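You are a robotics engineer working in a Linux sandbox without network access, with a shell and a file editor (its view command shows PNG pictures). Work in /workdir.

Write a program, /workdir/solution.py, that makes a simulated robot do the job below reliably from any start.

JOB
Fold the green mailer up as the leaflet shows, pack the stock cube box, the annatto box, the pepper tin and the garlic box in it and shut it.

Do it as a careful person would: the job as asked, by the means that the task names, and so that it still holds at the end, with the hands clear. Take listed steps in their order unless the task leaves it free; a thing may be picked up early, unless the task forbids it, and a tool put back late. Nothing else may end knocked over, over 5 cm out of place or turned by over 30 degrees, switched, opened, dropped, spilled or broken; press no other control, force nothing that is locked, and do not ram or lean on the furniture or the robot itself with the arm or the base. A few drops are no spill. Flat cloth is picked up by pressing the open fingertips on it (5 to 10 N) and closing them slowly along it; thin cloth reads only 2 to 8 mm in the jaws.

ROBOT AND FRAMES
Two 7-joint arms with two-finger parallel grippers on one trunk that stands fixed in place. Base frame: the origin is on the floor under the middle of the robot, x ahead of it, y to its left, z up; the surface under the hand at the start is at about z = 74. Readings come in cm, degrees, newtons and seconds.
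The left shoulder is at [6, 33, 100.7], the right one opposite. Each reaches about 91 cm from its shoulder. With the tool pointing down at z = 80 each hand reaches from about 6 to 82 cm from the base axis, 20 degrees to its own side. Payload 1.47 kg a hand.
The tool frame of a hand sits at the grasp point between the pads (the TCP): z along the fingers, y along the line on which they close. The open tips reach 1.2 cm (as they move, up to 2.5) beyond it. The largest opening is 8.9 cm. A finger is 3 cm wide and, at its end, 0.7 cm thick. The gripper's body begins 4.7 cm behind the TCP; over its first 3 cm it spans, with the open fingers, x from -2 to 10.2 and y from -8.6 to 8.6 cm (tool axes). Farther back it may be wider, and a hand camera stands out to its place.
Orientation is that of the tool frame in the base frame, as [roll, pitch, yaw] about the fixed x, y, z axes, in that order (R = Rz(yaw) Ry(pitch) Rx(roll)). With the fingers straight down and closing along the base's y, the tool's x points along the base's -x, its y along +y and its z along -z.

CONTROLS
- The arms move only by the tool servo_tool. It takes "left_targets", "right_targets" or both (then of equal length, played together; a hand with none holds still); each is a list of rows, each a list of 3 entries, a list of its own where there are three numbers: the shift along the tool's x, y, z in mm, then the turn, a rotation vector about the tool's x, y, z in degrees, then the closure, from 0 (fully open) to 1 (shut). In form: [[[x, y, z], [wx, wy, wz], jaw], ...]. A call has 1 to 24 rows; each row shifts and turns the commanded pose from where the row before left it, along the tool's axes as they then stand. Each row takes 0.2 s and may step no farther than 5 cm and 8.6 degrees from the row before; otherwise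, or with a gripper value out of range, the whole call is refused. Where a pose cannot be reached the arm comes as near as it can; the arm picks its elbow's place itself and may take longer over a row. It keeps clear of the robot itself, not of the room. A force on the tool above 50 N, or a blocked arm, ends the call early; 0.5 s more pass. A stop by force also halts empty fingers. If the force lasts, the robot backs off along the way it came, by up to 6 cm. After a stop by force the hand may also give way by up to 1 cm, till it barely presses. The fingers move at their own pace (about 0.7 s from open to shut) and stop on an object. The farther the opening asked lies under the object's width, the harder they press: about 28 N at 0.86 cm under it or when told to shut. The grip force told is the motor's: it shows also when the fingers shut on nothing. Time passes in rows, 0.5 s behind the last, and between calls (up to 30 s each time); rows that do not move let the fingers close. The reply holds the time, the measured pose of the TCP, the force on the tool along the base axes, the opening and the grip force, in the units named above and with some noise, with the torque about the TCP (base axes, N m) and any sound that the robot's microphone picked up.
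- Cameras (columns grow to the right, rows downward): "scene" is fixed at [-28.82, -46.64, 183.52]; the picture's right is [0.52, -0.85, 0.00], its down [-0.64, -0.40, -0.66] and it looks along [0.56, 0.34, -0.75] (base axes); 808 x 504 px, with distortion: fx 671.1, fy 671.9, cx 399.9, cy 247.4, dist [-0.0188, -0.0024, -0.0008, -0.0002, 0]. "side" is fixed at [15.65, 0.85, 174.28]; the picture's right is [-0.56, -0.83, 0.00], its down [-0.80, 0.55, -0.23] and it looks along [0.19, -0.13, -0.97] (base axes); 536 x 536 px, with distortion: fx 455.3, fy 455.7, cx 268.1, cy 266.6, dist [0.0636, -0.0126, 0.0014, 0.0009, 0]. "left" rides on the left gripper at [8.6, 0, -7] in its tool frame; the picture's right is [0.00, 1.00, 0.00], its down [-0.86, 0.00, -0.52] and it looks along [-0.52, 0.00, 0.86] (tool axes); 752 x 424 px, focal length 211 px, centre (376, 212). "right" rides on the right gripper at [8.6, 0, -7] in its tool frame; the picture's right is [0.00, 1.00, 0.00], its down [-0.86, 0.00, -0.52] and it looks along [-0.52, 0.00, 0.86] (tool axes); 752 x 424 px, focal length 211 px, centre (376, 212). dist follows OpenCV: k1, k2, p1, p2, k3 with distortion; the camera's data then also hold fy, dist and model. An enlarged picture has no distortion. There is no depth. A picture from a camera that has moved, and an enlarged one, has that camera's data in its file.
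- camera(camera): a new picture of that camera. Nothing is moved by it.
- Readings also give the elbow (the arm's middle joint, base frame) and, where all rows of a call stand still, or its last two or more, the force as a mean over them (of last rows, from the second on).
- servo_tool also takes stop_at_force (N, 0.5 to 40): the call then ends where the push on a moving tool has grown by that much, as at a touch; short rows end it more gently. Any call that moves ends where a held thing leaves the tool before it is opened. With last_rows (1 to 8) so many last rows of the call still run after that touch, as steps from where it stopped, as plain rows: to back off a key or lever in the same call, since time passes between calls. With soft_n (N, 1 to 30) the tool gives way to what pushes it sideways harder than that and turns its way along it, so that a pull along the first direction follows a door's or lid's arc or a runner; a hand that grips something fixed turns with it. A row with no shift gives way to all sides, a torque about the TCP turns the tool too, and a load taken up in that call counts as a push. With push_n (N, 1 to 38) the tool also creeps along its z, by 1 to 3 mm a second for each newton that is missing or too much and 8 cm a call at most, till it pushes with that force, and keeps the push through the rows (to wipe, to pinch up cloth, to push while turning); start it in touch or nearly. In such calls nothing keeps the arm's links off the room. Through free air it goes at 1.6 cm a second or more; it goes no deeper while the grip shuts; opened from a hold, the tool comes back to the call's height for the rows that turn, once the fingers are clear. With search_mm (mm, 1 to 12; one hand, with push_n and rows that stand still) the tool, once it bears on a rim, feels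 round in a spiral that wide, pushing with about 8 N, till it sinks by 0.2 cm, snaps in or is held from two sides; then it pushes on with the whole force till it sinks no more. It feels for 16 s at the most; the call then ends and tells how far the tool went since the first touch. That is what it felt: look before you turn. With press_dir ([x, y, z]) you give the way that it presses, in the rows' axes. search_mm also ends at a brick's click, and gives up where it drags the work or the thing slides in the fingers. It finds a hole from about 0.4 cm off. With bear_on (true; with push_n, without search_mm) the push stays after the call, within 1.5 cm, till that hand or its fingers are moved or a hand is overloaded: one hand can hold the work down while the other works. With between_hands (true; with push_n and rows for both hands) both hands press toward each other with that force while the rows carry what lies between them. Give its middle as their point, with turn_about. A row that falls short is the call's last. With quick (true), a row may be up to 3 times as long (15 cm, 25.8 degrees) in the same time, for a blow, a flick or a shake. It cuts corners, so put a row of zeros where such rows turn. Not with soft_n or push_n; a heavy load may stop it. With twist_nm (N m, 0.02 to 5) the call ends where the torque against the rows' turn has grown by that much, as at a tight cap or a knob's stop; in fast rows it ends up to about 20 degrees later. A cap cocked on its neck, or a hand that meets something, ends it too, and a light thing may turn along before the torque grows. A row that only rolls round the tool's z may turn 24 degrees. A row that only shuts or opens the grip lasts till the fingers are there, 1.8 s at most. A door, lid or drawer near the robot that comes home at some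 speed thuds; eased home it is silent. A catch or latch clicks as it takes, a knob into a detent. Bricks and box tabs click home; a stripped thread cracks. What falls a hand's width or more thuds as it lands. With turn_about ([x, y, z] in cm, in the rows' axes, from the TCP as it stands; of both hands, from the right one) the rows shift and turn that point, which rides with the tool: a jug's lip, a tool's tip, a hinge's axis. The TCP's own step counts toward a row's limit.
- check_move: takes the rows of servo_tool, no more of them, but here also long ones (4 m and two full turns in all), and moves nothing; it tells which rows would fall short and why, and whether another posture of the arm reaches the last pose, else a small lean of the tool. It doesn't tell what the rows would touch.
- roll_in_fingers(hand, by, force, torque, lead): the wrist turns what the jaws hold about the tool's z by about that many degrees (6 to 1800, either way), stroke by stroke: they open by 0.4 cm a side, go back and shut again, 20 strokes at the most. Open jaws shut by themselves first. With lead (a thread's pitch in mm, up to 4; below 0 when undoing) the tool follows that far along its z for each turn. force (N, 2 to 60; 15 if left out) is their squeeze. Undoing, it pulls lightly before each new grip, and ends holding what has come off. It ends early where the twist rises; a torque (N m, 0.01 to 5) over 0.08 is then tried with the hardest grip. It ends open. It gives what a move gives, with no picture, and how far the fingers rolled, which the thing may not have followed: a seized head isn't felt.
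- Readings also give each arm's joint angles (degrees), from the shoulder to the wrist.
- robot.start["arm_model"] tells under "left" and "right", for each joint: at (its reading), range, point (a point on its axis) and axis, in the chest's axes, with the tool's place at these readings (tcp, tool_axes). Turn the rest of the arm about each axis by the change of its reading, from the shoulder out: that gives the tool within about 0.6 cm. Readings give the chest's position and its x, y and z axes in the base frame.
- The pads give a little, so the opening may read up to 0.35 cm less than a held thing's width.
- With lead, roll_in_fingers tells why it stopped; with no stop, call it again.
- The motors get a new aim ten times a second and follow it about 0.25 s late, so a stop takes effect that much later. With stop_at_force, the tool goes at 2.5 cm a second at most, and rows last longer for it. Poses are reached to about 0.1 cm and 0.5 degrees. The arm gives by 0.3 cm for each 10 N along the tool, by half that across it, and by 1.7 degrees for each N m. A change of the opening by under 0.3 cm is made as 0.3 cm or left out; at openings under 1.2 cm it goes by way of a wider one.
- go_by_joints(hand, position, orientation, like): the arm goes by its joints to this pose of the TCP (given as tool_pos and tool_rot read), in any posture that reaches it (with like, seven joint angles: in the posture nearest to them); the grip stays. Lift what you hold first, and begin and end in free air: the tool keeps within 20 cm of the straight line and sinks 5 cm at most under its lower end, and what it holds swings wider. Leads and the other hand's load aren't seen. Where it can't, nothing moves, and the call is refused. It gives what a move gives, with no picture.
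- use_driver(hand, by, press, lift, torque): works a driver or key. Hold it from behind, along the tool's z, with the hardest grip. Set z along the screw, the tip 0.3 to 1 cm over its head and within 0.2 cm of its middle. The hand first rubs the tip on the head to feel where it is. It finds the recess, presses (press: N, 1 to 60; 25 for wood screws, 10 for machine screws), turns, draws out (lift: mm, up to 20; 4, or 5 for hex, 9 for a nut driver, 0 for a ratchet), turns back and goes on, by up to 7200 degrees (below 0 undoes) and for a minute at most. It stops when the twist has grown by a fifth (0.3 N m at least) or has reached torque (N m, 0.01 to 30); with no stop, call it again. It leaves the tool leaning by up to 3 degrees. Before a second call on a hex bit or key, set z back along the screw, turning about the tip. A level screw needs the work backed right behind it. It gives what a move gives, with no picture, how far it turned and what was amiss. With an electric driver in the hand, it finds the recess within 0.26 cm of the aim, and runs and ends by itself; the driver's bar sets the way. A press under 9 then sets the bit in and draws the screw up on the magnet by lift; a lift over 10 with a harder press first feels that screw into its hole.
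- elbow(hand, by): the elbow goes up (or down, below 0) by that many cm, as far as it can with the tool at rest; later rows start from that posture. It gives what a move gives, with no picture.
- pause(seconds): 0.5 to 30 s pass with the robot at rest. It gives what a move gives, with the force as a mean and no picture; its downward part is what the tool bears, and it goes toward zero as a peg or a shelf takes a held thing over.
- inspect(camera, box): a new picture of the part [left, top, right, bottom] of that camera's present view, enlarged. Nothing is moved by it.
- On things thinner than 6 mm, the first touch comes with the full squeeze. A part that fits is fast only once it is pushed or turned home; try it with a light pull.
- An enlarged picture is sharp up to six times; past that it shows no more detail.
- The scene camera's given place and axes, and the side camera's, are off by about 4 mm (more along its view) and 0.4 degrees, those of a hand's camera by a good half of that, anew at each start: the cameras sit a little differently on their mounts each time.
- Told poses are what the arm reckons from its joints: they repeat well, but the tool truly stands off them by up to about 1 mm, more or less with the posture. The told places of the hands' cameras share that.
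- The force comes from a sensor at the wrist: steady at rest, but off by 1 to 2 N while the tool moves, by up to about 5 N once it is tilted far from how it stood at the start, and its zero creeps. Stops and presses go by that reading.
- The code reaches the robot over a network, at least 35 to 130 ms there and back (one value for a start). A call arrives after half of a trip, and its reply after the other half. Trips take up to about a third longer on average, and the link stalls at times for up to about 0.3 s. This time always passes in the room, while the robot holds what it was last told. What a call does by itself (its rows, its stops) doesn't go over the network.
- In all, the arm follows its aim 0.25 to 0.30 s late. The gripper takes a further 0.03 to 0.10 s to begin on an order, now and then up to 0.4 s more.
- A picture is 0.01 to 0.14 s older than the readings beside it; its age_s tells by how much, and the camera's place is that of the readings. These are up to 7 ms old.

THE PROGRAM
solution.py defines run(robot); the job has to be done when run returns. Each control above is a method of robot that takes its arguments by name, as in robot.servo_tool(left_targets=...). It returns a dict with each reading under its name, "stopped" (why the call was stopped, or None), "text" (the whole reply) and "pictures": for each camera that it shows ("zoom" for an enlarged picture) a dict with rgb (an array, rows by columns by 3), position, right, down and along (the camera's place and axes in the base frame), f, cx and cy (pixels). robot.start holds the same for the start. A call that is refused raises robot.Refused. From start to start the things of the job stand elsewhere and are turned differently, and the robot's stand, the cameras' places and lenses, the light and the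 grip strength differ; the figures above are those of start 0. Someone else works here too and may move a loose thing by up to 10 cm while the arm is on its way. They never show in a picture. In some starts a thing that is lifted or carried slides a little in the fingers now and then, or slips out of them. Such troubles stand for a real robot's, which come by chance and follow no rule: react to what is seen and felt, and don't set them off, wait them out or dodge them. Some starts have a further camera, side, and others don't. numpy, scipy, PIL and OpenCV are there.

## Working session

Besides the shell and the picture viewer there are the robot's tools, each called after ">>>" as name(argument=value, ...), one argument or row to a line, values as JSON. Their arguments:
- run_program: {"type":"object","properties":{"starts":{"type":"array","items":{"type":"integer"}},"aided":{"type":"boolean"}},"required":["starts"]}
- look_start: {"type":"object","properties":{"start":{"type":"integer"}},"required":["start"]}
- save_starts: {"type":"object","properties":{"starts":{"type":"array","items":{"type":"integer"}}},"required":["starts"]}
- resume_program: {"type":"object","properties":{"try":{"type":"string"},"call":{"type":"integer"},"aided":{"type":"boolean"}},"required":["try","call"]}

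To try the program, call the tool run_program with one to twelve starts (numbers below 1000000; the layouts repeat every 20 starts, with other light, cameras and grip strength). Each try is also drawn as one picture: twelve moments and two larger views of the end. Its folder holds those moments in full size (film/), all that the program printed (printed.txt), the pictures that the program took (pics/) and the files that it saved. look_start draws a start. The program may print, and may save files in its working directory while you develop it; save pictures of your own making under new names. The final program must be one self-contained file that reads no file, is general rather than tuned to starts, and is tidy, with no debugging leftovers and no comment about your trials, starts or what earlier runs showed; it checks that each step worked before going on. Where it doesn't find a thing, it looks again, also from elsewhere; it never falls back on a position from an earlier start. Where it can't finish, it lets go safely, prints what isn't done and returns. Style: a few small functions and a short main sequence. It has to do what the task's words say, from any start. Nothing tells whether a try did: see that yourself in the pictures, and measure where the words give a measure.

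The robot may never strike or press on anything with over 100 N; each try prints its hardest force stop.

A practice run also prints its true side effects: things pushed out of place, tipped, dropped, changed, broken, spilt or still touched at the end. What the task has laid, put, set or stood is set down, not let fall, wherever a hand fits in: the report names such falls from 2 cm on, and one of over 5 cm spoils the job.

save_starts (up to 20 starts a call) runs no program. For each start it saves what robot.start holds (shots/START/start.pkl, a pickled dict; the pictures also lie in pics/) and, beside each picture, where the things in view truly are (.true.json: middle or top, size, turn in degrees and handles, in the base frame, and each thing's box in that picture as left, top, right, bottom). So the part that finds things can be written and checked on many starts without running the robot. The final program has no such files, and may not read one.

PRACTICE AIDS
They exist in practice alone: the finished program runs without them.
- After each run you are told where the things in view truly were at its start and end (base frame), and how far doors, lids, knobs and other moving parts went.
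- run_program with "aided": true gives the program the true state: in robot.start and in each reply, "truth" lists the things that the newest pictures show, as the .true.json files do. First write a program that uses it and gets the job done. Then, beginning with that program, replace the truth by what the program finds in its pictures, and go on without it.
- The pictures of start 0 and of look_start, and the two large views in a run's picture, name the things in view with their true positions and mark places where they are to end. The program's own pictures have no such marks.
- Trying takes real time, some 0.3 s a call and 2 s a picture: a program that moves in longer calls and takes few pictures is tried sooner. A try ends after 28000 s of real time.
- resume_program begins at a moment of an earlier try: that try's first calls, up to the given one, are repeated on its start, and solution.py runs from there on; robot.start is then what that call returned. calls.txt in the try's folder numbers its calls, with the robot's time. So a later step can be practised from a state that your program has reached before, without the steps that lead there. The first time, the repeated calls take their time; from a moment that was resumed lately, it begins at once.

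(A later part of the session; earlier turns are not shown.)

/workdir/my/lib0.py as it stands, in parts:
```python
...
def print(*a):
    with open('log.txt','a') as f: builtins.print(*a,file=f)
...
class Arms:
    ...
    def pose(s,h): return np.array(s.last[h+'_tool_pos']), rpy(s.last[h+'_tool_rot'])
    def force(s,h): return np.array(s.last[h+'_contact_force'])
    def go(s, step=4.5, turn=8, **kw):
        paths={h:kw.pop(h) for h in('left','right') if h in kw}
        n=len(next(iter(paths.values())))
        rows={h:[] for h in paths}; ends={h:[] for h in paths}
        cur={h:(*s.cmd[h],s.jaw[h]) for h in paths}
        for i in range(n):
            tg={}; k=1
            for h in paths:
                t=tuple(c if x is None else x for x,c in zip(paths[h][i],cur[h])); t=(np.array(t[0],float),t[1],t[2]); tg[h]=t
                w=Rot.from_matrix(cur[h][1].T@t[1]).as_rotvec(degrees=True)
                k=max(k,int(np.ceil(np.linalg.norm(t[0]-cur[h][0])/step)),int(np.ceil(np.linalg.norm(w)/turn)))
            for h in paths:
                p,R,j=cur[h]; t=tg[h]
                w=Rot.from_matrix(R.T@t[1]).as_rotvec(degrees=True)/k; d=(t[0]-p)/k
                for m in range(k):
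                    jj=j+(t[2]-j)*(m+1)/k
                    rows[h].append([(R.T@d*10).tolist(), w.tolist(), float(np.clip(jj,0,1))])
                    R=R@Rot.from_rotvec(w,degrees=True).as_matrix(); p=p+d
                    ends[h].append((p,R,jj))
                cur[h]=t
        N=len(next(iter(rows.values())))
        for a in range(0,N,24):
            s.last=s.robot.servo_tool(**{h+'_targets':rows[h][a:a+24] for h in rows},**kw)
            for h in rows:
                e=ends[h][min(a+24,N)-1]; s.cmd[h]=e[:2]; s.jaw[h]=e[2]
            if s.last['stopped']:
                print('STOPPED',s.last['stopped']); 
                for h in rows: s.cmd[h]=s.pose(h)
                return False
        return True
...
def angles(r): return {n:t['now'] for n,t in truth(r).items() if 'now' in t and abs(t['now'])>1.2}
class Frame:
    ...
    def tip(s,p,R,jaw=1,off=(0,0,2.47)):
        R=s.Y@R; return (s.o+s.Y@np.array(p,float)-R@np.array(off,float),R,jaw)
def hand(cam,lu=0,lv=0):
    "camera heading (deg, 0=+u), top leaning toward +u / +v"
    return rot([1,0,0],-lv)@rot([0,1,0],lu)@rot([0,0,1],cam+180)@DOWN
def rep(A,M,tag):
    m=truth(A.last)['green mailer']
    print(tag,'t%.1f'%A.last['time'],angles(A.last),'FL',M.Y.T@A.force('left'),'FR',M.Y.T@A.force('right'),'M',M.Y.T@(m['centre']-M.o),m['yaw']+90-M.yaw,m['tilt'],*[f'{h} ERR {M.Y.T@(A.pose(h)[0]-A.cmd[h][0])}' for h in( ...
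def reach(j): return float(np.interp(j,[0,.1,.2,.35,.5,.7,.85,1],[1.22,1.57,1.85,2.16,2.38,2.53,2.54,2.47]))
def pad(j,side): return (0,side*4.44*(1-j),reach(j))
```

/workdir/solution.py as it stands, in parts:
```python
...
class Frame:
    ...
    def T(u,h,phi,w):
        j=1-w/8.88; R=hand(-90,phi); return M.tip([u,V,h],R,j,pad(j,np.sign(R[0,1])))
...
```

```bash
cd /workdir
cat > my/e5.py <<'E'
def run(robot):
    A=Arms(robot); M=Frame(robot.start); V=-3.5
    def st(tag,n=2):
        if n: A.go(right=[(None,None,None)]*n)
        F=M.Y.T@A.force('right'); Tq=M.Y.T@A.last['right_wrist_torque']; r=(M.Y.T@(A.pose('right')[0]-M.o)-[-5.4,0,.15])/100
        rep(A,M,f"{tag} w{A.last['right_gripper_width']} Mc{(Tq+np.cross(r,F))[1]:.3f}")
    robot.inspect(camera='scene',box=[200,220,360,360])
    RL=hand(-90)
    A.go(left=[M.tip([2,0,2],RL)]); A.go(left=[M.tip([2,0,0],RL)],step=.3); st('press')
    for u in (0,-2): A.go(left=[M.tip([u,0,0],RL)],step=.3); st('drag',0)
    A.go(left=[M.tip([u,0,3],RL)]); M=Frame(A.last)
    RL=hand(-150,0,35)
    A.go(left=[M.tip([-2,8,3],RL)],right=[M.tip([-12.5,-30,15],hand(90))])
    A.go(left=[M.tip([-2,8,0],RL)],step=.3,stop_at_force=4)
    A.go(left=[(A.cmd['left'][0]-[0,0,.45],None,None)],step=.3)
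    def U(a,j):
        R=hand(90,-35); f=np.radians(a); o=np.array(pad(j,-np.sign(R[0,1])))-[0,0,2.8]
        return M.tip([-5.4-5.77*np.cos(f)-.15*np.sin(f),V,.15+5.77*np.sin(f)-.15*np.cos(f)],R,j,o)
    p=U(0,.4); d=M.Y@[-1.5,0,0]
    A.go(right=[(p[0]+2*d+[0,0,5],p[1],.4),(p[0]+2*d,p[1],.4),(p[0]+d/3,p[1],.4)])
    robot.camera(camera='scene')
    for a in (5,10,15,20,30,40,55): A.go(right=[U(a-2.5,.4),U(a,.4)],step=.4); st(a,4)
    A.go(right=[U(55,j) for j in (.6,.8,.97)]+[(None,None,1)]*3); st('grip')
    A.go(left=[M.tip([0,12,12],RL),M.tip([0,25,15],RL)]); st('free')
    def G(a,j,r=2.97):
        f=np.radians(a); return M.tip([-5.4-r*np.cos(f),V,.15+r*np.sin(f)],hand(90,a-90),j)
    a0=55
    for a in (60,75,90,105,120,135):
        A.go(right=[G(x,1) for x in np.linspace(a0,a,8)]); st(a,5)
        for b in ((10,20,30) if a in (90,120) else (20,)): A.go(right=[G(a-b,1)],step=.4); st(a-b,4)
        A.go(right=[G(a-b,.2)]*4); st('rel',5); a0=a-b
        if a<135: A.go(right=[G(a0,j) for j in(.4,.6,.8,1,1,1)])
    A.go(right=[G(a0,.2,9)]); st('off'); A.last=robot.pause(seconds=20); st('wait')
E
cat my/lib0.py my/e5.py > solution.py
```

```text
(no output)
```

>>> run_program(
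  starts=[3],
  aided=true,
)

```text
start 3: the program ran to its end; ended at 152 s after 83 calls; force stops 0; side effects: none; picture: runs/013_start3/film.png
truly, at the start (base frame, cm): green mailer middle [36.6, 24.4, 74.1], turned -100.0 degrees; stock cube box middle [62.3, -10.6, 75.8], turned 130.0 degrees; green mailer inside top [37.0, 24.3, 74.3], turned -100.0 degrees; annatto box middle [57.1, -15.4, 75.8], turned 123.0 degrees; pepper tin middle [51.0, -18.9, 75.8], turned 129.0 degrees; garlic box middle [45.9, -23.7, 75.8], turned 125.0 degrees; green mailer back wall middle [44.7, 22.9, 74.1], turned to -0.0 degrees (shut 90.0, open 0.0); green mailer right back ear middle [42.6, 11.8, 74.1], turned to 0.0 degrees (shut 90.0, open 0.0); green mailer right outer wall middle [34.4, 12.3, 74.1], turned to -0.0 degrees (shut 90.0, open 0.0); green mailer lid middle [52.7, 21.5, 74.1], turned to -0.0 degrees (shut 90.0, open 0.0); green mailer right lid wing middle [51.0, 11.3, 74.1], turned to 0.0 degrees (shut 90.0, open 0.0); green mailer right wall top middle [33.8, 9.1, 74.1], turned to 0.0 degrees (shut 90.0, open 0.0); green mailer front wall middle [28.4, 25.9, 74.1], turned to 0.0 degrees (shut 90.0, open 0.0); green mailer left back ear middle [46.6, 34.1, 74.1], turned to 0.0 degrees (shut 90.0, open 0.0); green mailer right inner wall middle [33.3, 6.0, 74.1], turned to 0.0 degrees (shut 90.0, open 0.0); green mailer right front ear middle [26.5, 14.7, 74.1], turned to -0.0 degrees (shut 90.0, open 0.0)
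truly, at the end (base frame, cm): green mailer middle [34.9, 24.6, 74.1], turned -100.0 degrees; stock cube box middle [62.3, -10.6, 75.8], turned 130.0 degrees; green mailer inside top [35.3, 24.5, 74.3], turned -100.0 degrees; annatto box middle [57.1, -15.4, 75.8], turned 123.0 degrees; pepper tin middle [51.0, -18.9, 75.8], turned 129.0 degrees; garlic box middle [45.9, -23.7, 75.8], turned 125.0 degrees; green mailer right outer wall middle [32.7, 12.5, 74.1], turned to -0.0 degrees (shut 90.0, open 0.0); green mailer right front ear middle [24.9, 14.8, 74.2], turned to 0.0 degrees (shut 90.0, open 0.0); green mailer front wall middle [26.8, 26.0, 74.2], turned to 0.0 degrees (shut 90.0, open 0.0); green mailer right wall top middle [32.2, 9.3, 74.1], turned to -0.0 degrees (shut 90.0, open 0.0); green mailer right back ear middle [40.9, 11.9, 74.2], turned to 0.0 degrees (shut 90.0, open 0.0); green mailer left inner wall middle [38.2, 42.9, 74.2], turned to -0.0 degrees (shut 90.0, open 0.0); green mailer back wall middle [43.1, 23.1, 74.2], turned to 0.0 degrees (shut 90.0, open 0.0); green mailer right inner wall middle [31.6, 6.2, 74.1], turned to 0.0 degrees (shut 90.0, open 0.0); green mailer left wall top middle [37.7, 39.8, 74.2], turned to -0.0 degrees (shut 90.0, open 0.0); green mailer left outer wall middle [37.1, 36.6, 74.2], turned to 0.0 degrees (shut 90.0, open 0.0)
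truly, parts that move: green mailer back wall turns from 90 (shut) to 0 (open) degrees: -0 at the start, -0 to -0 on the way, 0 at the end; green mailer right back ear turns from 90 (shut) to 0 (open) degrees: 0 at the start, 0 to 0 on the way, 0 at the end; green mailer right outer wall turns from 90 (shut) to 0 (open) degrees: -0 at the start, -0 to -0 on the way, -0 at the end; green mailer lid turns from 90 (shut) to 0 (open) degrees: -0 at the start, -0 to -0 on the way, 0 at the end; green mailer right lid wing turns from 90 (shut) to 0 (open) degrees: 0 at the start, 0 to 0 on the way, 0 at the end; green mailer right wall top turns from 90 (shut) to 0 (open) degrees: 0 at the start, 0 to 0 on the way, -0 at the end; green mailer front wall turns from 90 (shut) to 0 (open) degrees: 0 at the start, 0 to 0 on the way, 0 at the end; green mailer left back ear turns from 90 (shut) to 0 (open) degrees: 0 at the start, 0 to 0 on the way, 0 at the end
```

```bash
cd /workdir; d=$(ls -d runs/*|tail -1); cat $d/log.txt
```

```text
press w8.88 Mc-0.019 t5.7 {} FL [-2.2  0.3  7.9] FR [-0.1 -0.2 -0.1] M [0.  0.  0.1] 0.0 0
drag w8.88 Mc-0.049 t7.7 {} FL [ 3.  -0.2  6.2] FR [-0.2 -0.2 -0.1] M [-0.8 -0.   0.1] 0.0 0
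drag w8.88 Mc-0.094 t9.7 {} FL [ 2.9 -0.1  6.6] FR [-0.2 -0.2  0.1] M [-1.7 -0.1  0.1] 0.0 0
STOPPED stopped in row 10 (left hand): the force on the tool changed by as much as was asked; the commanded pose now lies on the row's line, as far along as the tool got
5 w5.29 Mc-0.039 t22.0 {} FL [ 0.3 -1.8 10.8] FR [-0.3  0.6  0.1] M [0.  0.  0.1] 0.0 0 right ERR [-2.6 -2.5  6. ]
10 w5.29 Mc0.015 t24.3 {} FL [ 0.6 -1.6 10.9] FR [-0.1  0.6  0.3] M [0.  0.  0.1] 0.0 0 right ERR [-2.6 -2.5  6.1]
15 w5.29 Mc-0.066 t26.7 {} FL [ 0.6 -1.7 10.8] FR [-0.4  0.4  0.1] M [0.  0.  0.1] 0.0 0 right ERR [-2.6 -2.5  6. ]
20 w5.29 Mc-0.004 t29.1 {} FL [ 0.6 -1.6 10.9] FR [-0.3  0.5  0.4] M [0.  0.  0.1] 0.0 0 right ERR [-2.5 -2.5  6. ]
30 w5.29 Mc0.031 t31.6 {} FL [ 0.5 -1.5 10.9] FR [-0.2  0.5  0.6] M [0.  0.  0.1] 0.0 0 right ERR [-2.4 -2.5  6. ]
40 w5.29 Mc-0.085 t34.2 {} FL [ 0.4 -1.5 10.8] FR [-0.4  0.6  0.1] M [0.  0.  0.1] 0.0 0 right ERR [-2.4 -2.5  5.9]
55 w5.29 Mc0.026 t37.2 {} FL [ 0.4 -1.7 10.8] FR [-0.1  0.3  0.3] M [0.  0.  0.1] 0.0 0 right ERR [-2.3 -2.5  5.9]
grip w0.0 Mc-0.001 t40.3 {} FL [ 0.6 -1.6 10.7] FR [-0.2  0.8  0.4] M [0.  0.  0.1] 0.0 0 right ERR [-2.4 -2.5  6.1]
free w0.0 Mc-0.053 t43.1 {} FL [ 0.6 -0.7  0.1] FR [-0.5  0.8  0.4] M [0.  0.  0.1] 0.0 0 right ERR [-2.4 -2.5  6.1]
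60 w0.0 Mc0.015 t46.9 {} FL [ 0.7 -0.6  0. ] FR [-0.1  0.7  0.4] M [0.  0.  0.1] 0.0 0 right ERR [-2.4 -2.5  6. ]
40 w0.0 Mc-0.007 t49.7 {} FL [ 0.5 -0.6  0.2] FR [-0.4  1.   0.5] M [0.  0.  0.1] 0.0 0 right ERR [-1.8 -2.4  6.6]
rel w7.08 Mc-0.011 t53.2 {} FL [ 0.6 -0.6  0. ] FR [-0.4  1.   0.4] M [0.  0.  0.1] 0.0 0 right ERR [-1.8 -2.4  6.6]
75 w0.0 Mc-0.084 t59.6 {} FL [ 0.5 -0.2  0. ] FR [-0.3  0.1  0.2] M [0.  0.  0.1] 0.0 0 right ERR [-1.5 -2.5  6. ]
55 w0.0 Mc0.026 t62.6 {} FL [ 0.6 -0.6 -0.1] FR [-0.2  0.6  0.6] M [0.  0.  0.1] 0.0 0 right ERR [-1.6 -2.5  6.4]
rel w7.08 Mc0.013 t66.2 {} FL [ 0.7 -0.5 -0.1] FR [-0.2  0.5  0.5] M [0.  0.  0.1] 0.0 0 right ERR [-1.6 -2.5  6.4]
90 w0.0 Mc-0.060 t72.7 {} FL [ 0.6 -0.7  0. ] FR [-0.3 -0.2  0.2] M [0.  0.  0.1] 0.0 0 right ERR [-1.5 -2.5  5.7]
80 w0.0 Mc-0.058 t75.3 {} FL [ 0.7 -0.9 -0.2] FR [-0.2  0.1 -0.1] M [0.  0.  0.1] 0.0 0 right ERR [-1.5 -2.5  5.9]
70 w0.0 Mc-0.010 t78.0 {} FL [ 0.8 -0.9 -0.1] FR [ 0.  -0.1 -0.1] M [0.  0.  0.1] 0.0 0 right ERR [-1.5 -2.5  6.1]
60 w0.0 Mc-0.081 t80.6 {} FL [ 0.9 -0.9 -0.2] FR [-0.3  0.5  0. ] M [0.  0.  0.1] 0.0 0 right ERR [-1.6 -2.5  6.3]
rel w7.11 Mc-0.086 t84.1 {} FL [ 0.6 -0.7 -0.1] FR [-0.4  0.4  0.1] M [0.  0.  0.1] 0.0 0 right ERR [-1.6 -2.5  6.3]
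105 w0.0 Mc-0.035 t90.5 {} FL [ 0.4 -0.6  0.1] FR [-0.2 -0.8  0.1] M [0.  0.  0.1] 0.0 0 right ERR [-1.6 -2.4  5.4]
85 w0.0 Mc-0.160 t93.6 {} FL [ 0.3 -1.1 -0.1] FR [-0.6  0.1  0.1] M [0.  0.  0.1] 0.0 0 right ERR [-1.5 -2.5  5.8]
rel w7.11 Mc-0.135 t97.2 {} FL [ 0.5 -0.9 -0.1] FR [-0.5  0.   0.1] M [0.  0.  0.1] 0.0 0 right ERR [-1.5 -2.5  5.8]
120 w0.0 Mc-0.063 t103.6 {} FL [ 0.8 -1.   0.4] FR [-0.4 -0.7 -0.1] M [0.  0.  0.1] 0.0 0 right ERR [-1.8 -2.5  5.2]
110 w0.0 Mc-0.135 t106.1 {} FL [ 0.8 -0.9  0.5] FR [-0.5 -0.5  0.2] M [0.  0.  0.1] 0.0 0 right ERR [-1.7 -2.5  5.3]
100 w0.0 Mc-0.002 t108.7 {} FL [ 0.8 -0.9  0.3] FR [-0.  -0.4  0.1] M [0.  0.  0.1] 0.0 0 right ERR [-1.6 -2.5  5.6]
90 w0.0 Mc-0.051 t111.6 {} FL [ 0.9 -0.9  0.4] FR [-0.2 -0.4  0.1] M [0.  0.  0.1] 0.0 0 right ERR [-1.6 -2.5  5.7]
rel w7.11 Mc-0.050 t115.2 {} FL [ 0.7 -0.8  0.6] FR [-0.2 -0.5  0. ] M [0.  0.  0.1] 0.0 0 right ERR [-1.6 -2.5  5.7]
135 w0.0 Mc0.076 t121.7 {} FL [ 0.7 -0.3  0.6] FR [ 0.3 -1.1 -0.2] M [0.  0.  0.1] 0.0 0 right ERR [-2.  -2.5  5. ]
115 w0.0 Mc-0.022 t124.8 {} FL [ 0.7 -0.8  0.3] FR [-0.1 -0.8  0.1] M [0.  0.  0.1] 0.0 0 right ERR [-1.7 -2.5  5.2]
rel w7.11 Mc-0.044 t128.4 {} FL [ 0.7 -0.8  0.3] FR [-0.2 -0.7  0.2] M [0.  0.  0.1] 0.0 0 right ERR [-1.7 -2.5  5.2]
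off w7.11 Mc-0.130 t130.4 {} FL [ 0.8 -0.8  0.2] FR [-0.7 -0.6 -0.5] M [0.  0.  0.1] 0.0 0 right ERR [-0.6 -2.5  4.5]
wait w7.11 Mc-0.194 t152.1 {} FL [ 0.7 -0.8  0.3] FR [-0.9 -0.7 -0.4] M [0.  0.  0.1] 0.0 0 right ERR [-0.6 -2.5  4.5]
```

```bash
cd /workdir
python3 - <<'E'
s=open('my/lib0.py').read()
s=s.replace("""            if s.last['stopped']:
                print('STOPPED',s.last['stopped']); 
""","""            odd=[l for l in s.last['text'].split('\\n') if not l.startswith(('left_','right_','chest','time','left joints','right joints','stopped'))]
            if odd: print('NOTE',odd)
            if s.last['stopped'] or 'measured one' in s.last['text']:
                print('STOPPED',(s.last['stopped'] or '')[:70]); 
""")
s=s.replace(""", *[l for l in A.last['text'].split('\\n') if not l.startswith(('left','right','chest','time'))])""",")")
open('my/lib0.py','w').write(s)
E
cat > my/e5.py <<'E'
def run(robot):
    A=Arms(robot); M=Frame(robot.start); V=3
    def st(tag,n=2):
        if n: A.go(right=[(None,None,None)]*n)
        F=M.Y.T@A.force('right'); Tq=M.Y.T@A.last['right_wrist_torque']; r=(M.Y.T@(A.pose('right')[0]-M.o)-[-5.4,0,.15])/100
        rep(A,M,f"{tag} w{A.last['right_gripper_width']} Mc{(Tq+np.cross(r,F))[1]:.3f}")
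    robot.inspect(camera='scene',box=[200,220,360,360])
    RL=hand(-90,15); J=.2
    def S(u,lean,h=0):
        R=hand(90,-lean); f=np.radians(lean); o=np.array(pad(J,-np.sign(R[0,1])))-[0,0,.2]
        return M.tip([u,V,h+.68*np.sin(f)+.2*np.cos(f)],R,J,o)
    A.go(left=[M.tip([9,V,8],RL)],right=[M.tip([-12.5,-25,15],hand(90))])
    A.go(left=[M.tip([9,V,2],RL)],right=[S(-11.7,3,2)])
    A.go(right=[S(-11.7,3,-.3)],step=.25,stop_at_force=3); h=(A.cmd['right'][0]-S(-11.7,3)[0])[2]; print(h); h=max(h,-.05)
    A.go(left=[M.tip([9,V,-.2],RL)],step=.4)
    A.go(right=[S(-10.7,3,h)],step=.2); st('push')
    for l in (10,20,30,40,50): A.go(right=[S(-10.7+(l-5)*.004,l-4,h),S(-10.7+l*.004,l,h)],turn=3); st(l)
    for u in (-10,-9.5,-9,-8.5): A.go(right=[S(u,50,h+.1)],step=.2); st(u)
    if 'front wall' not in angles(A.last): return
    def G(a,j,r=2.8):
        f=np.radians(a); R=hand(90,a-90); return M.tip([-5.4-r*np.cos(f)-.15*np.sin(f),V,.15+r*np.sin(f)-.15*np.cos(f)],R,j,pad(min(j,.97),-np.sign(R[0,1])))
    A.go(right=[G(40,J)],step=.3); st('raise')
    A.go(right=[G(40,j) for j in(.3,.4,.5,.6,.7,.8,.9,1,1,1)]); st('grip')
    A.go(left=[M.tip([9,V,10],RL),M.tip([5,28,15],RL)]); st('free')
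    if A.last['right_gripper_width']<.03: return
    a0=40
    for a in (60,75,90,105,120,135):
        A.go(right=[G(x,1) for x in np.linspace(a0,a,8)]); st(a,5)
        for b in ((10,20,30) if a in (90,) else (30,)): A.go(right=[G(a-b+5,1),G(a-b,1)],step=.4); st(a-b,4)
        A.go(right=[(None,None,.2)]*4); st('rel',5); a0=a-b
        if a<135: A.go(right=[(None,None,j) for j in(.4,.6,.8,1,1,1)])
    A.go(right=[(A.cmd['right'][0]+[0,0,8],None,None)]); st('off'); A.last=robot.pause(seconds=20); st('wait')
E
cat my/lib0.py my/e5.py > solution.py
```

```text
(no output)
```

>>> run_program(
  starts=[3],
  aided=true,
)

```text
start 3: the program ran to its end; ended at 35 s after 25 calls; force stops 0; side effects: mailer front is still touched; mailer back is still touched; picture: runs/014_start3/film.png
truly, at the start (base frame, cm): green mailer middle [36.6, 24.4, 74.1], turned -100.0 degrees; stock cube box middle [62.3, -10.6, 75.8], turned 130.0 degrees; green mailer inside top [37.0, 24.3, 74.3], turned -100.0 degrees; annatto box middle [57.1, -15.4, 75.8], turned 123.0 degrees; pepper tin middle [51.0, -18.9, 75.8], turned 129.0 degrees; garlic box middle [45.9, -23.7, 75.8], turned 125.0 degrees; green mailer back wall middle [44.7, 22.9, 74.1], turned to -0.0 degrees (shut 90.0, open 0.0); green mailer right back ear middle [42.6, 11.8, 74.1], turned to 0.0 degrees (shut 90.0, open 0.0); green mailer right outer wall middle [34.4, 12.3, 74.1], turned to -0.0 degrees (shut 90.0, open 0.0); green mailer lid middle [52.7, 21.5, 74.1], turned to -0.0 degrees (shut 90.0, open 0.0); green mailer right lid wing middle [51.0, 11.3, 74.1], turned to 0.0 degrees (shut 90.0, open 0.0); green mailer right wall top middle [33.8, 9.1, 74.1], turned to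 0.0 degrees (shut 90.0, open 0.0); green mailer front wall middle [28.4, 25.9, 74.1], turned to 0.0 degrees (shut 90.0, open 0.0); green mailer left back ear middle [46.6, 34.1, 74.1], turned to 0.0 degrees (shut 90.0, open 0.0); green mailer right inner wall middle [33.3, 6.0, 74.1], turned to 0.0 degrees (shut 90.0, open 0.0); green mailer right front ear middle [26.5, 14.7, 74.1], turned to -0.0 degrees (shut 90.0, open 0.0)
truly, at the end (base frame, cm): green mailer middle [37.7, 24.3, 74.2], turned -101.0 degrees; stock cube box middle [62.3, -10.6, 75.8], turned 130.0 degrees; green mailer inside top [38.1, 24.3, 74.4], turned -101.0 degrees; annatto box middle [57.1, -15.4, 75.8], turned 123.0 degrees; pepper tin middle [51.0, -18.9, 75.8], turned 129.0 degrees; garlic box middle [45.9, -23.7, 75.8], turned 125.0 degrees; green mailer back wall middle [45.9, 22.7, 74.1], turned to 0.6 degrees (shut 90.0, open 0.0); green mailer front wall middle [29.6, 25.9, 74.3], turned to 0.0 degrees (shut 90.0, open 0.0); green mailer lid middle [53.9, 21.2, 74.2], turned to 0.0 degrees (shut 90.0, open 0.0); green mailer left back ear middle [47.9, 33.9, 74.2], turned to 0.1 degrees (shut 90.0, open 0.0); green mailer left front ear middle [31.9, 37.0, 74.3], turned to -0.0 degrees (shut 90.0, open 0.0); green mailer left lid wing middle [55.9, 31.3, 74.2], turned to 0.1 degrees (shut 90.0, open 0.0); green mailer left outer wall middle [40.1, 36.4, 74.2], turned to 0.0 degrees (shut 90.0, open 0.0); green mailer right back ear middle [43.6, 11.6, 74.2], turned to 0.0 degrees (shut 90.0, open 0.0); green mailer right front ear middle [27.5, 14.7, 74.3], turned to -0.0 degrees (shut 90.0, open 0.0); green mailer left wall top middle [40.7, 39.5, 74.2], turned to -0.0 degrees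 (shut 90.0, open 0.0)
truly, parts that move: green mailer back wall turns from 90 (shut) to 0 (open) degrees: -0 at the start, -0 to 1 on the way, 0.6 at the end; green mailer right back ear turns from 90 (shut) to 0 (open) degrees: 0 at the start, 0 to 0 on the way, 0 at the end; green mailer right outer wall turns from 90 (shut) to 0 (open) degrees: -0 at the start, -0 to -0 on the way, -0 at the end; green mailer lid turns from 90 (shut) to 0 (open) degrees: -0 at the start, -0 to -0 on the way, 0 at the end; green mailer right lid wing turns from 90 (shut) to 0 (open) degrees: 0 at the start, 0 to 0 on the way, 0 at the end; green mailer right wall top turns from 90 (shut) to 0 (open) degrees: 0 at the start, 0 to 0 on the way, 0 at the end; green mailer front wall turns from 90 (shut) to 0 (open) degrees: 0 at the start, 0 to 0 on the way, 0 at the end; green mailer left back ear turns from 90 (shut) to 0 (open) degrees: 0 at the start, 0 to 0.1 on the way, 0.1 at the end
```

```bash
cd /workdir; d=$(ls -d runs/*|tail -1); cat $d/log.txt
```

```text
STOPPED stopped in row 10 (right hand): the force on the tool changed by as mu
-0.00895040611609943
push w7.2 Mc-0.043 t13.3 {} FL [-1.6  0.1 11.3] FR [-2.9  0.1  0.2] M [0.1 0.  0.2] 0.0 0
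10 w7.25 Mc-0.033 t15.7 {} FL [-0.2 -0.1 10.5] FR [-3.6 -0.   0.1] M [ 0.2 -0.1  0.2] 0.0 0
20 w7.25 Mc-0.036 t18.2 {} FL [ 0.9 -0.  10.1] FR [-3.7 -0.4  0. ] M [ 0.3 -0.   0.2] 0.0 0
30 w7.25 Mc-0.046 t20.8 {} FL [ 1.2 -0.2  9.8] FR [-3.8  0.1 -0.1] M [ 0.3 -0.   0.2] 0.0 1
40 w7.25 Mc-0.045 t23.4 {} FL [ 1.3 -0.2  9.8] FR [-3.8  0.1 -0.1] M [ 0.3 -0.   0.2] 0.0 1
50 w7.25 Mc-0.034 t26.0 {} FL [ 1.2 -0.3  9.7] FR [-3.7  0.3 -0.1] M [ 0.3 -0.   0.2] 0.0 1 right ERR [ 1.1  0.1 -0.8]
-10 w7.31 Mc-0.092 t28.1 {} FL [ 3.3 -0.3  8.7] FR [-6.9  0.1 -0.1] M [ 0.4 -0.   0.2] 0.0 1 right ERR [ 0.8  0.1 -1. ]
-9.5 w7.39 Mc0.186 t30.3 {} FL [ 4.7 -0.4  7.8] FR [-8.9 -1.   3.2] M [0.6 0.  0.2] -1.0 1 right ERR [ 0.5  0.2 -1. ]
-9 w7.45 Mc0.218 t32.5 {} FL [ 5.  -0.4  7.9] FR [-10.8  -0.4   5. ] M [0.9 0.1 0.2] -1.0 1 right ERR [ 0.3  0.3 -1. ]
-8.5 w7.39 Mc0.380 t35.2 {} FL [ 4.8 -0.6  7.7] FR [-12.1  -1.    8. ] M [1.1 0.1 0.2] -1.0 1 right ERR [ 0.1  0.3 -1. ]
```

```bash
cd /workdir
python3 - <<'E'
s=open('my/lib0.py').read()
s=s.replace("""            if s.last['stopped'] or""","""            short=[h for h in rows if np.linalg.norm(s.pose(h)[0]-s.cmd[h][0])>.4+.04*np.linalg.norm(s.force(h)) and not s.last['stopped'] and 'push_n' not in kw]
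            if short: print('SHORT',short,[s.pose(h)[0]-s.cmd[h][0] for h in short],[s.last[h+'_joint angles'] for h in short],[k for k in s.last if k not in s.robot.start]); raise RuntimeError('short')
            if s.last['stopped'] or""")
open('my/lib0.py','w').write(s)
E
cat > my/e6.py <<'E'
def run(robot):
    A=Arms(robot); M=Frame(robot.start); U=-7.9
    def T(v,h,phi,w):
        j=1-w/8.88; R=hand(180,0,-phi); return M.tip([U,v,h],R,j,pad(j,-1))
    def st(tag,n=2):
        if n: A.go(left=[(None,None,None)]*n)
        rep(A,M,f"{tag} w{A.last['left_gripper_width']} g{A.last['left_grasp_force']} T{A.last['left_wrist_torque'][0]}")
    v=6.7; w=7.6
    A.go(left=[T(v,1.5,-2.2,w)]); A.go(left=[T(v,0,-2.2,w)],step=.25,stop_at_force=3)
    robot.camera(camera='left')
    p,R=A.pose('left'); h=(p+R@pad(1-w/8.88,-1))[2]-74; print(h)
    h-=.7
    A.go(left=[T(v,h,-2.2,w)]); st('press')
    A.go(left=[T(v,h,-2.2,w-d) for d in (.3,.3,.6,.6,.9,.9)]); st('squeeze'); w-=.9
    d=w-4.95
    def at(phi,sq): 
        f=np.radians(phi); ww=d*np.cos(f)+np.sqrt(4.95**2-(d*np.sin(f))**2)-sq
        return T(v+sq,h+max(0,.68*np.sin(f)),phi,ww)
    last=-2
    for phi in (2,6,12,20,30,40):
        A.go(left=[at(f,np.interp(f,[-2,0,8,40],[0,.3,.6,1])) for f in np.linspace(last,phi,5)[1:]]); last=phi; st(phi)
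        if A.last['left_grasp_force']<.5: break
    A.go(left=[(A.cmd['left'][0]+[0,0,.8],None,None),(None,None,.1)]); st('open')
    A.go(left=[(A.cmd['left'][0]+[0,0,7],None,None)]); st('up')
    if 'left front ear' not in angles(A.last): return
    M=Frame(A.last); a0=angles(A.last)['left front ear']
    RR=hand(180,0,-15)
    A.go(right=[M.tip([-7.5,-20,12],RR),M.tip([-7.5,-8,2],RR)]); A.go(right=[M.tip([-7.5,-8,0],RR)],step=.4)
    def P(v,h): return M.tip([U,v,h],hand(180,0,40))
    A.go(left=[P(16,9),P(16,1)])
    for a in (60,75,90,105,120,135,150):
        arc=[P(9+4*np.cos(f)+.7*np.sin(f),.15+4*np.sin(f)-.7*np.cos(f)) for f in np.radians(np.linspace(25,a,8))]
        A.go(left=[P(15,.55),P(13.5,.55)]+arc,step=1.5); st(a)
        A.go(left=arc[::-1]+[P(16,1)],step=1.5); st('rel')
    A.last=robot.pause(seconds=20); st('wait')
E
cat my/lib0.py my/e6.py > solution.py
```

```text
(no output)
```

>>> run_program(
  starts=[15],
  aided=true,
)

```text
start 15: the program ran to its end; ended at 113 s after 54 calls; force stops 0; side effects: mailer front is still touched; picture: runs/015_start15/film.png
truly, at the start (base frame, cm): green mailer middle [37.4, 13.9, 74.1], turned -102.0 degrees; stock cube box middle [43.6, -12.7, 75.8], turned -90.0 degrees; green mailer inside top [37.8, 13.8, 74.3], turned -102.0 degrees; annatto box middle [50.6, -12.3, 75.8], turned -97.0 degrees; pepper tin middle [57.5, -13.5, 75.8], turned -91.0 degrees; garlic box middle [64.6, -13.0, 75.8], turned -95.0 degrees; seasoning board middle [54.8, -12.9, 75.6], turned -93.0 degrees; green mailer back wall middle [45.6, 12.2, 74.1], turned to -0.0 degrees (shut 90.0, open 0.0); green mailer front wall middle [29.3, 15.6, 74.1], turned to 0.0 degrees (shut 90.0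, open 0.0); green mailer right outer wall middle [34.9, 1.9, 74.1], turned to -0.0 degrees (shut 90.0, open 0.0); green mailer right back ear middle [43.1, 1.1, 74.1], turned to 0.0 degrees (shut 90.0, open 0.0); green mailer right front ear middle [27.1, 4.5, 74.1], turned to -0.0 degrees (shut 90.0, open 0.0); green mailer right wall top middle [34.2, -1.2, 74.1], turned to 0.0 degrees (shut 90.0, open 0.0); green mailer left outer wall middle [40.0, 25.9, 74.1], turned to -0.0 degrees (shut 90.0, open 0.0); green mailer left back ear middle [47.8, 23.3, 74.1], turned to 0.0 degrees (shut 90.0, open 0.0); green mailer left front ear middle [31.8, 26.7, 74.1], turned to -0.0 degrees (shut 90.0, open 0.0)
truly, at the end (base frame, cm): green mailer middle [37.5, 13.0, 74.2], turned -102.0 degrees; stock cube box middle [43.6, -12.7, 75.8], turned -90.0 degrees; green mailer inside top [37.9, 13.0, 74.3], turned -102.0 degrees; annatto box middle [50.6, -12.3, 75.8], turned -97.0 degrees; pepper tin middle [57.5, -13.5, 75.8], turned -91.0 degrees; garlic box middle [64.6, -13.0, 75.8], turned -95.0 degrees; green mailer right front ear middle [27.2, 3.6, 74.2], turned to 0.3 degrees (shut 90.0, open 0.0); green mailer left front ear middle [31.5, 24.2, 76.4], turned to 73.2 degrees (shut 90.0, open 0.0); green mailer front wall middle [29.4, 14.7, 74.1], turned to 0.0 degrees (shut 90.0, open 0.0); green mailer left inner wall middle [41.4, 31.3, 74.2], turned to -0.0 degrees (shut 90.0, open 0.0); green mailer left wall top middle [40.7, 28.2, 74.2], turned to -0.0 degrees (shut 90.0, open 0.0); green mailer right outer wall middle [35.0, 1.1, 74.2], turned to 0.3 degrees (shut 90.0, open 0.0); green mailer left outer wall middle [40.0, 25.0, 74.2], turned to 0.0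 degrees (shut 90.0, open 0.0); green mailer right wall top middle [34.4, -2.1, 74.2], turned to 0.0 degrees (shut 90.0, open 0.0); green mailer right inner wall middle [33.7, -5.2, 74.2], turned to 0.0 degrees (shut 90.0, open 0.0); green mailer right back ear middle [43.2, 0.3, 74.2], turned to 0.3 degrees (shut 90.0, open 0.0)
truly, parts that move: green mailer back wall turns from 90 (shut) to 0 (open) degrees: -0 at the start, -0 to -0 on the way, -0 at the end; green mailer front wall turns from 90 (shut) to 0 (open) degrees: 0 at the start, 0 to 0 on the way, 0 at the end; green mailer right outer wall turns from 90 (shut) to 0 (open) degrees: -0 at the start, -0 to 0.4 on the way, 0.3 at the end; green mailer right back ear turns from 90 (shut) to 0 (open) degrees: 0 at the start, 0 to 0.3 on the way, 0.3 at the end; green mailer right front ear turns from 90 (shut) to 0 (open) degrees: -0 at the start, -0 to 0.4 on the way, 0.3 at the end; green mailer right wall top turns from 90 (shut) to 0 (open) degrees: 0 at the start, 0 to 0 on the way, 0 at the end; green mailer left outer wall turns from 90 (shut) to 0 (open) degrees: -0 at the start, -0 to 0.1 on the way, 0 at the end; green mailer left back ear turns from 90 (shut) to 0 (open) degrees: 0 at the start, 0 to 0.1 on the way, 0.1 at the end
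```

```bash
cd /workdir; d=$(ls -d runs/*|tail -1); cat $d/log.txt| sed 's/FR \[[^]]*\]//'
```

```text
STOPPED stopped in row 6 (left hand): the force on the tool changed by as much
0.29678228988683486
press w7.99 g10.1 T0.15 t6.7 {} FL [-6.7  0.6 21.3]  M [0.  0.  0.1] 0.0 0
squeeze w7.13 g12.1 T0.47 t9.6 {} FL [-3.   9.9 20.6]  M [ 0.3 -0.   0.2] 0.0 0
2 w6.64 g7.6 T-0.28 t12.2 {'left front ear': 4.3} FL [ 1.3  3.4 12.1]  M [ 0.3 -0.4  0.2] 0.0 0
6 w6.44 g8.9 T-0.31 t15.3 {'left front ear': 9.8} FL [ 1.3  2.2 11.9]  M [ 0.3 -0.4  0.2] 0.0 0
12 w6.25 g9.8 T-0.25 t18.4 {'left front ear': 17.6} FL [ 1.1  3.  14.2]  M [ 0.3 -0.4  0.2] 0.0 0
20 w6.08 g7.7 T0.0 t21.0 {'left front ear': 27.3} FL [ 3.2  3.3 12.1]  M [ 0.3 -0.4  0.2] 0.0 0
STOPPED stopped in row 4 (left hand): the held thing left the tool; the comman
30 w5.53 g0.1 T0.11 t23.4 {'left front ear': 9.3} FL [ 0.5 -0.3  2.1]  M [ 0.2 -0.4  0.1] 0.0 0
open w8.05 g0.0 T0.19 t26.0 {'left front ear': 9.3} FL [ 1.3 -0.8 -0.3]  M [ 0.2 -0.4  0.2] 0.0 0
up w8.05 g0.0 T0.17 t28.1 {'left front ear': 9.3} FL [ 1.  -1.  -0.1]  M [ 0.2 -0.4  0.2] 0.0 0
60 w0.0 g22.9 T-0.22 t40.4 {'left front ear': 48.3} FL [-0.7  8.3  5.8]  M [ 0.1 -0.5  0.2] 0.0 0
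rel w0.0 g22.6 T-0.15 t44.4 {'left front ear': 17.0} FL [-1.2  1.3  0.2]  M [ 0.1 -0.5  0.2] 0.0 0
75 w0.0 g22.4 T-0.17 t48.3 {'left front ear': 66.8} FL [-1.1  1.9 -0.7]  M [ 0.1 -0.5  0.2] 0.0 0
rel w0.0 g22.7 T-0.15 t52.3 {'left front ear': 27.4} FL [-1.2  1.3  0.2]  M [ 0.1 -0.5  0.2] 0.0 0
90 w0.0 g22.5 T-0.17 t56.2 {'left front ear': 80.8} FL [-1.   2.6  0. ]  M [ 0.1 -0.5  0.2] 0.0 0
rel w0.0 g22.6 T-0.18 t60.2 {'left front ear': 31.6} FL [-1.1  1.4  0.1]  M [ 0.1 -0.5  0.2] 0.0 0
105 w0.0 g22.8 T-0.15 t64.1 {'left front ear': 93.8} FL [-1.3  2.2  0.6]  M [ 0.1 -0.5  0.2] 0.0 0
rel w0.0 g23.1 T-0.16 t68.1 {'left front ear': 48.8} FL [-1.   1.5  0.2]  M [ 0.1 -0.5  0.2] 0.0 0
120 w0.0 g22.9 T-0.2 t72.0 {'left front ear': 107.5} FL [-0.9  2.4  0.1]  M [ 0.1 -0.5  0.2] 0.0 0
rel w0.0 g22.7 T-0.19 t76.0 {'left front ear': 56.5} FL [-1.1  1.6  0.1]  M [ 0.1 -0.5  0.2] 0.0 0
135 w0.0 g22.9 T-0.2 t79.9 {'left front ear': 121.9} FL [-1.2  2.   0.4]  M [ 0.1 -0.5  0.2] 0.0 0
rel w0.0 g22.5 T-0.18 t83.8 {'left front ear': 64.8} FL [-0.9  1.3 -0.1]  M [ 0.1 -0.5  0.2] 0.0 0
150 w0.0 g22.5 T-0.17 t87.8 {'left front ear': 136.2} FL [-0.8  2.3  0.7]  M [ 0.1 -0.5  0.2] 0.0 0
rel w0.0 g22.9 T-0.16 t91.7 {'left front ear': 73.2} FL [-1.   1.5  0.3]  M [ 0.1 -0.5  0.2] 0.0 0
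wait w0.0 g22.7 T-0.16 t113.4 {'left front ear': 73.2} FL [-0.9  1.5  0.3]  M [ 0.1 -0.5  0.2] 0.0 0
```

```bash
cd /workdir
tail -3 runs/015_start15/calls.txt
cat > my/e7.py <<'E'
def run(robot):
    A=Arms(robot); M=Frame(robot.start); U=-7.9
    def st(tag,n=4):
        if n: A.go(left=[(None,None,None)]*n)
        rep(A,M,f"{tag}")
    A.go(right=[(A.cmd['right'][0]-[0,0,.1],None,None)])
    def P(v,h,l=20): return M.tip([U,v,h],hand(180,0,l))
    def arc(a,b,s=1): return [P(9+4*np.cos(f)+s*.75*np.sin(f),.15+4*np.sin(f)-s*.35*np.cos(f),20 if s>0 else 0) for f in np.radians(np.linspace(a,b,8))]
    A.go(left=[P(16,5)])
    for a in (152,162,170,177):
        A.go(left=arc(55,a),step=1.5); st(a)
        A.go(left=arc(a,55),step=1.5); st('rel')
    A.go(left=[P(12,8),P(6,8,0)])
    for a in (75,55,35):
        A.go(left=arc(130,a,-1),step=1.5); st(a)
        A.go(left=arc(a,130,-1),step=1.5); st('rel')
E
cat my/lib0.py my/e7.py > solution.py
```

```text
52 91.7 s servo_tool
53 112.3 s pause
54 113.4 s servo_tool
```

>>> resume_program(
  try="015_start15",
  call=53,
  aided=true,
)

```text
start 15: the program ran to its end; ended at 170 s after 31 calls; force stops 0; side effects: mailer front is still touched; picture: runs/016_start15/film.png
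truly, at the start (base frame, cm): green mailer middle [37.4, 13.9, 74.1], turned -102.0 degrees; stock cube box middle [43.6, -12.7, 75.8], turned -90.0 degrees; green mailer inside top [37.8, 13.8, 74.3], turned -102.0 degrees; annatto box middle [50.6, -12.3, 75.8], turned -97.0 degrees; pepper tin middle [57.5, -13.5, 75.8], turned -91.0 degrees; garlic box middle [64.6, -13.0, 75.8], turned -95.0 degrees; seasoning board middle [54.8, -12.9, 75.6], turned -93.0 degrees; green mailer back wall middle [45.6, 12.2, 74.1], turned to -0.0 degrees (shut 90.0, open 0.0); green mailer front wall middle [29.3, 15.6, 74.1], turned to 0.0 degrees (shut 90.0, open 0.0); green mailer right outer wall middle [34.9, 1.9, 74.1], turned to -0.0 degrees (shut 90.0, open 0.0); green mailer right back ear middle [43.1, 1.1, 74.1], turned to 0.0 degrees (shut 90.0, open 0.0); green mailer right front ear middle [27.1, 4.5, 74.1], turned to -0.0 degrees (shut 90.0, open 0.0); green mailer right wall top middle [34.2, -1.2, 74.1], turned to 0.0 degrees (shut 90.0, open 0.0); green mailer left outer wall middle [40.0, 25.9, 74.1], turned to -0.0 degrees (shut 90.0, open 0.0); green mailer left back ear middle [47.8, 23.3, 74.1], turned to 0.0 degrees (shut 90.0, open 0.0); green mailer left front ear middle [31.8, 26.7, 74.1], turned to -0.0 degrees (shut 90.0, open 0.0)
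truly, at the end (base frame, cm): green mailer middle [37.6, 13.1, 74.2], turned -102.0 degrees; stock cube box middle [43.6, -12.7, 75.8], turned -90.0 degrees; green mailer inside top [38.0, 13.0, 74.3], turned -102.0 degrees; annatto box middle [50.6, -12.3, 75.8], turned -97.0 degrees; pepper tin middle [57.5, -13.5, 75.8], turned -91.0 degrees; garlic box middle [64.6, -13.0, 75.8], turned -95.0 degrees; green mailer right front ear middle [27.2, 3.7, 74.2], turned to 0.3 degrees (shut 90.0, open 0.0); green mailer left front ear middle [31.7, 24.5, 76.3], turned to 66.1 degrees (shut 90.0, open 0.0); green mailer front wall middle [29.5, 14.8, 74.1], turned to 0.0 degrees (shut 90.0, open 0.0); green mailer right outer wall middle [35.0, 1.1, 74.2], turned to 0.3 degrees (shut 90.0, open 0.0); green mailer right wall top middle [34.3, -2.1, 74.2], turned to 0.0 degrees (shut 90.0, open 0.0); green mailer left outer wall middle [40.2, 25.0, 74.2], turned to 0.0 degrees (shut 90.0, open 0.0); green mailer right inner wall middle [33.6, -5.2, 74.2], turned to 0.0 degrees (shut 90.0, open 0.0); green mailer left wall top middle [40.9, 28.2, 74.2], turned to -0.0 degrees (shut 90.0, open 0.0); green mailer left inner wall middle [41.5, 31.3, 74.2], turned to -0.0 degrees (shut 90.0, open 0.0); green mailer right back ear middle [43.2, 0.2, 74.2], turned to 0.3 degrees (shut 90.0, open 0.0)
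truly, parts that move: green mailer back wall turns from 90 (shut) to 0 (open) degrees: -0 at the start, -0 to -0 on the way, -0 at the end; green mailer front wall turns from 90 (shut) to 0 (open) degrees: 0 at the start, 0 to 0.1 on the way, 0 at the end; green mailer right outer wall turns from 90 (shut) to 0 (open) degrees: -0 at the start, -0 to 0.4 on the way, 0.3 at the end; green mailer right back ear turns from 90 (shut) to 0 (open) degrees: 0 at the start, 0 to 0.3 on the way, 0.3 at the end; green mailer right front ear turns from 90 (shut) to 0 (open) degrees: -0 at the start, -0 to 0.4 on the way, 0.3 at the end; green mailer right wall top turns from 90 (shut) to 0 (open) degrees: 0 at the start, 0 to 0 on the way, 0 at the end; green mailer left outer wall turns from 90 (shut) to 0 (open) degrees: -0 at the start, -0 to 0.1 on the way, 0 at the end; green mailer left back ear turns from 90 (shut) to 0 (open) degrees: 0 at the start, 0 to 0.1 on the way, 0.1 at the end
```

```bash
cd /workdir; d=$(ls -d runs/*|tail -1); cat $d/log.txt| sed 's/FR \[[^]]*\]//'
```

```text
152 t118.6 {'left front ear': 150.1} FL [-0.5  0.9  0.8]  M [0.  0.  0.2] 0.0 0
rel t122.3 {'left front ear': 65.4} FL [-4.5  4.5  9.3]  M [0.  0.  0.2] 0.0 0
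162 t126.1 {'left front ear': 159.8} FL [-0.2  0.7  1.2]  M [0.  0.  0.2] 0.0 0
rel t129.8 {'left front ear': 90.5} FL [-0.2  0.7  0.6]  M [0.  0.  0.2] 0.0 0
170 t133.6 {'left front ear': 168.9} FL [-0.2  0.9  0.9]  M [0.  0.  0.2] 0.0 0
rel t137.4 {'left front ear': 97.1} FL [-0.4  0.8  0.2]  M [0.  0.  0.2] 0.0 0
177 t141.2 {'left front ear': 172.0} FL [-1.5  3.4  8.7]  M [0.  0.  0.2] 0.0 0
rel t144.9 {'left front ear': 100.9} FL [-0.5  0.4  0.3]  M [0.  0.  0.2] 0.0 0
75 t150.9 {'left front ear': 70.3} FL [ 0.3 -0.   0.7]  M [0.  0.  0.2] 0.0 0
rel t154.7 {'left front ear': 119.3} FL [ -4.5 -10.4  18.4]  M [0.1 0.1 0.2] 0.0 0 left ERR [ 0.  -0.6  0.6]
55 t158.4 {'left front ear': 57.0} FL [ 0.3 -0.6  0.3]  M [0.1 0.1 0.2] 0.0 0
rel t162.2 {'left front ear': 121.6} FL [ -4.3 -10.   17.7]  M [0.1 0.1 0.2] 0.0 0 left ERR [ 0.  -0.6  0.6]
35 t166.0 {'left front ear': 37.1} FL [ 0.3 -0.4  0.7]  M [0.1 0.1 0.2] 0.0 0
rel t169.9 {'left front ear': 66.1} FL [ 0.3 -0.3  0.1]  M [0.1 0.1 0.2] 0.0 0
```

```bash
cd /workdir
cat > my/e8.py <<'E'
def run(robot):
    A=Arms(robot); M=Frame(robot.start); V=0; J=.1
    def st(tag,n=4):
        if n: A.go(left=[(None,None,None)]*n)
        rep(A,M,f"{tag}")
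    RR=hand(90,-15,-10)
    def E(a,sq,h=0):
        f=np.radians(a); R=hand(-90,2.5-a*.5); r=21.35-sq
        return M.tip([5.4+r*np.cos(f),V,h+r*np.sin(f)],R,J,pad(J,np.sign(R[0,1])))
    A.go(left=[E(0,-.5,8)],right=[M.tip([1,-15,12],RR)])
    A.go(left=[E(0,-.5,1.5)],right=[M.tip([2,0,2],RR)])
    robot.inspect(camera='scene',box=[280,200,500,400])
    A.go(left=[E(0,-.5,-.3)],step=.25,stop_at_force=3); h=(A.cmd['left'][0]-E(0,-.5)[0])[2]-.05; print(h)
    A.go(right=[M.tip([2,0,0],RR)],step=.4); st('hold')
    A.go(left=[E(0,.6,h)],step=.2); st('push')
    last=0
    for a in (4,8,12,16,20,25,30,40,50):
        A.go(left=[E(x,.6+x*.004,h) for x in np.linspace(last,a,5)[1:]]); last=a; st(a)
    A.go(left=[E(x,.7,h) for x in np.linspace(50,20,10)]); st(20)
    A.go(left=[E(20,-1,h)]); st('rel')
E
cat my/lib0.py my/e8.py > solution.py
```

```text
(no output)
```

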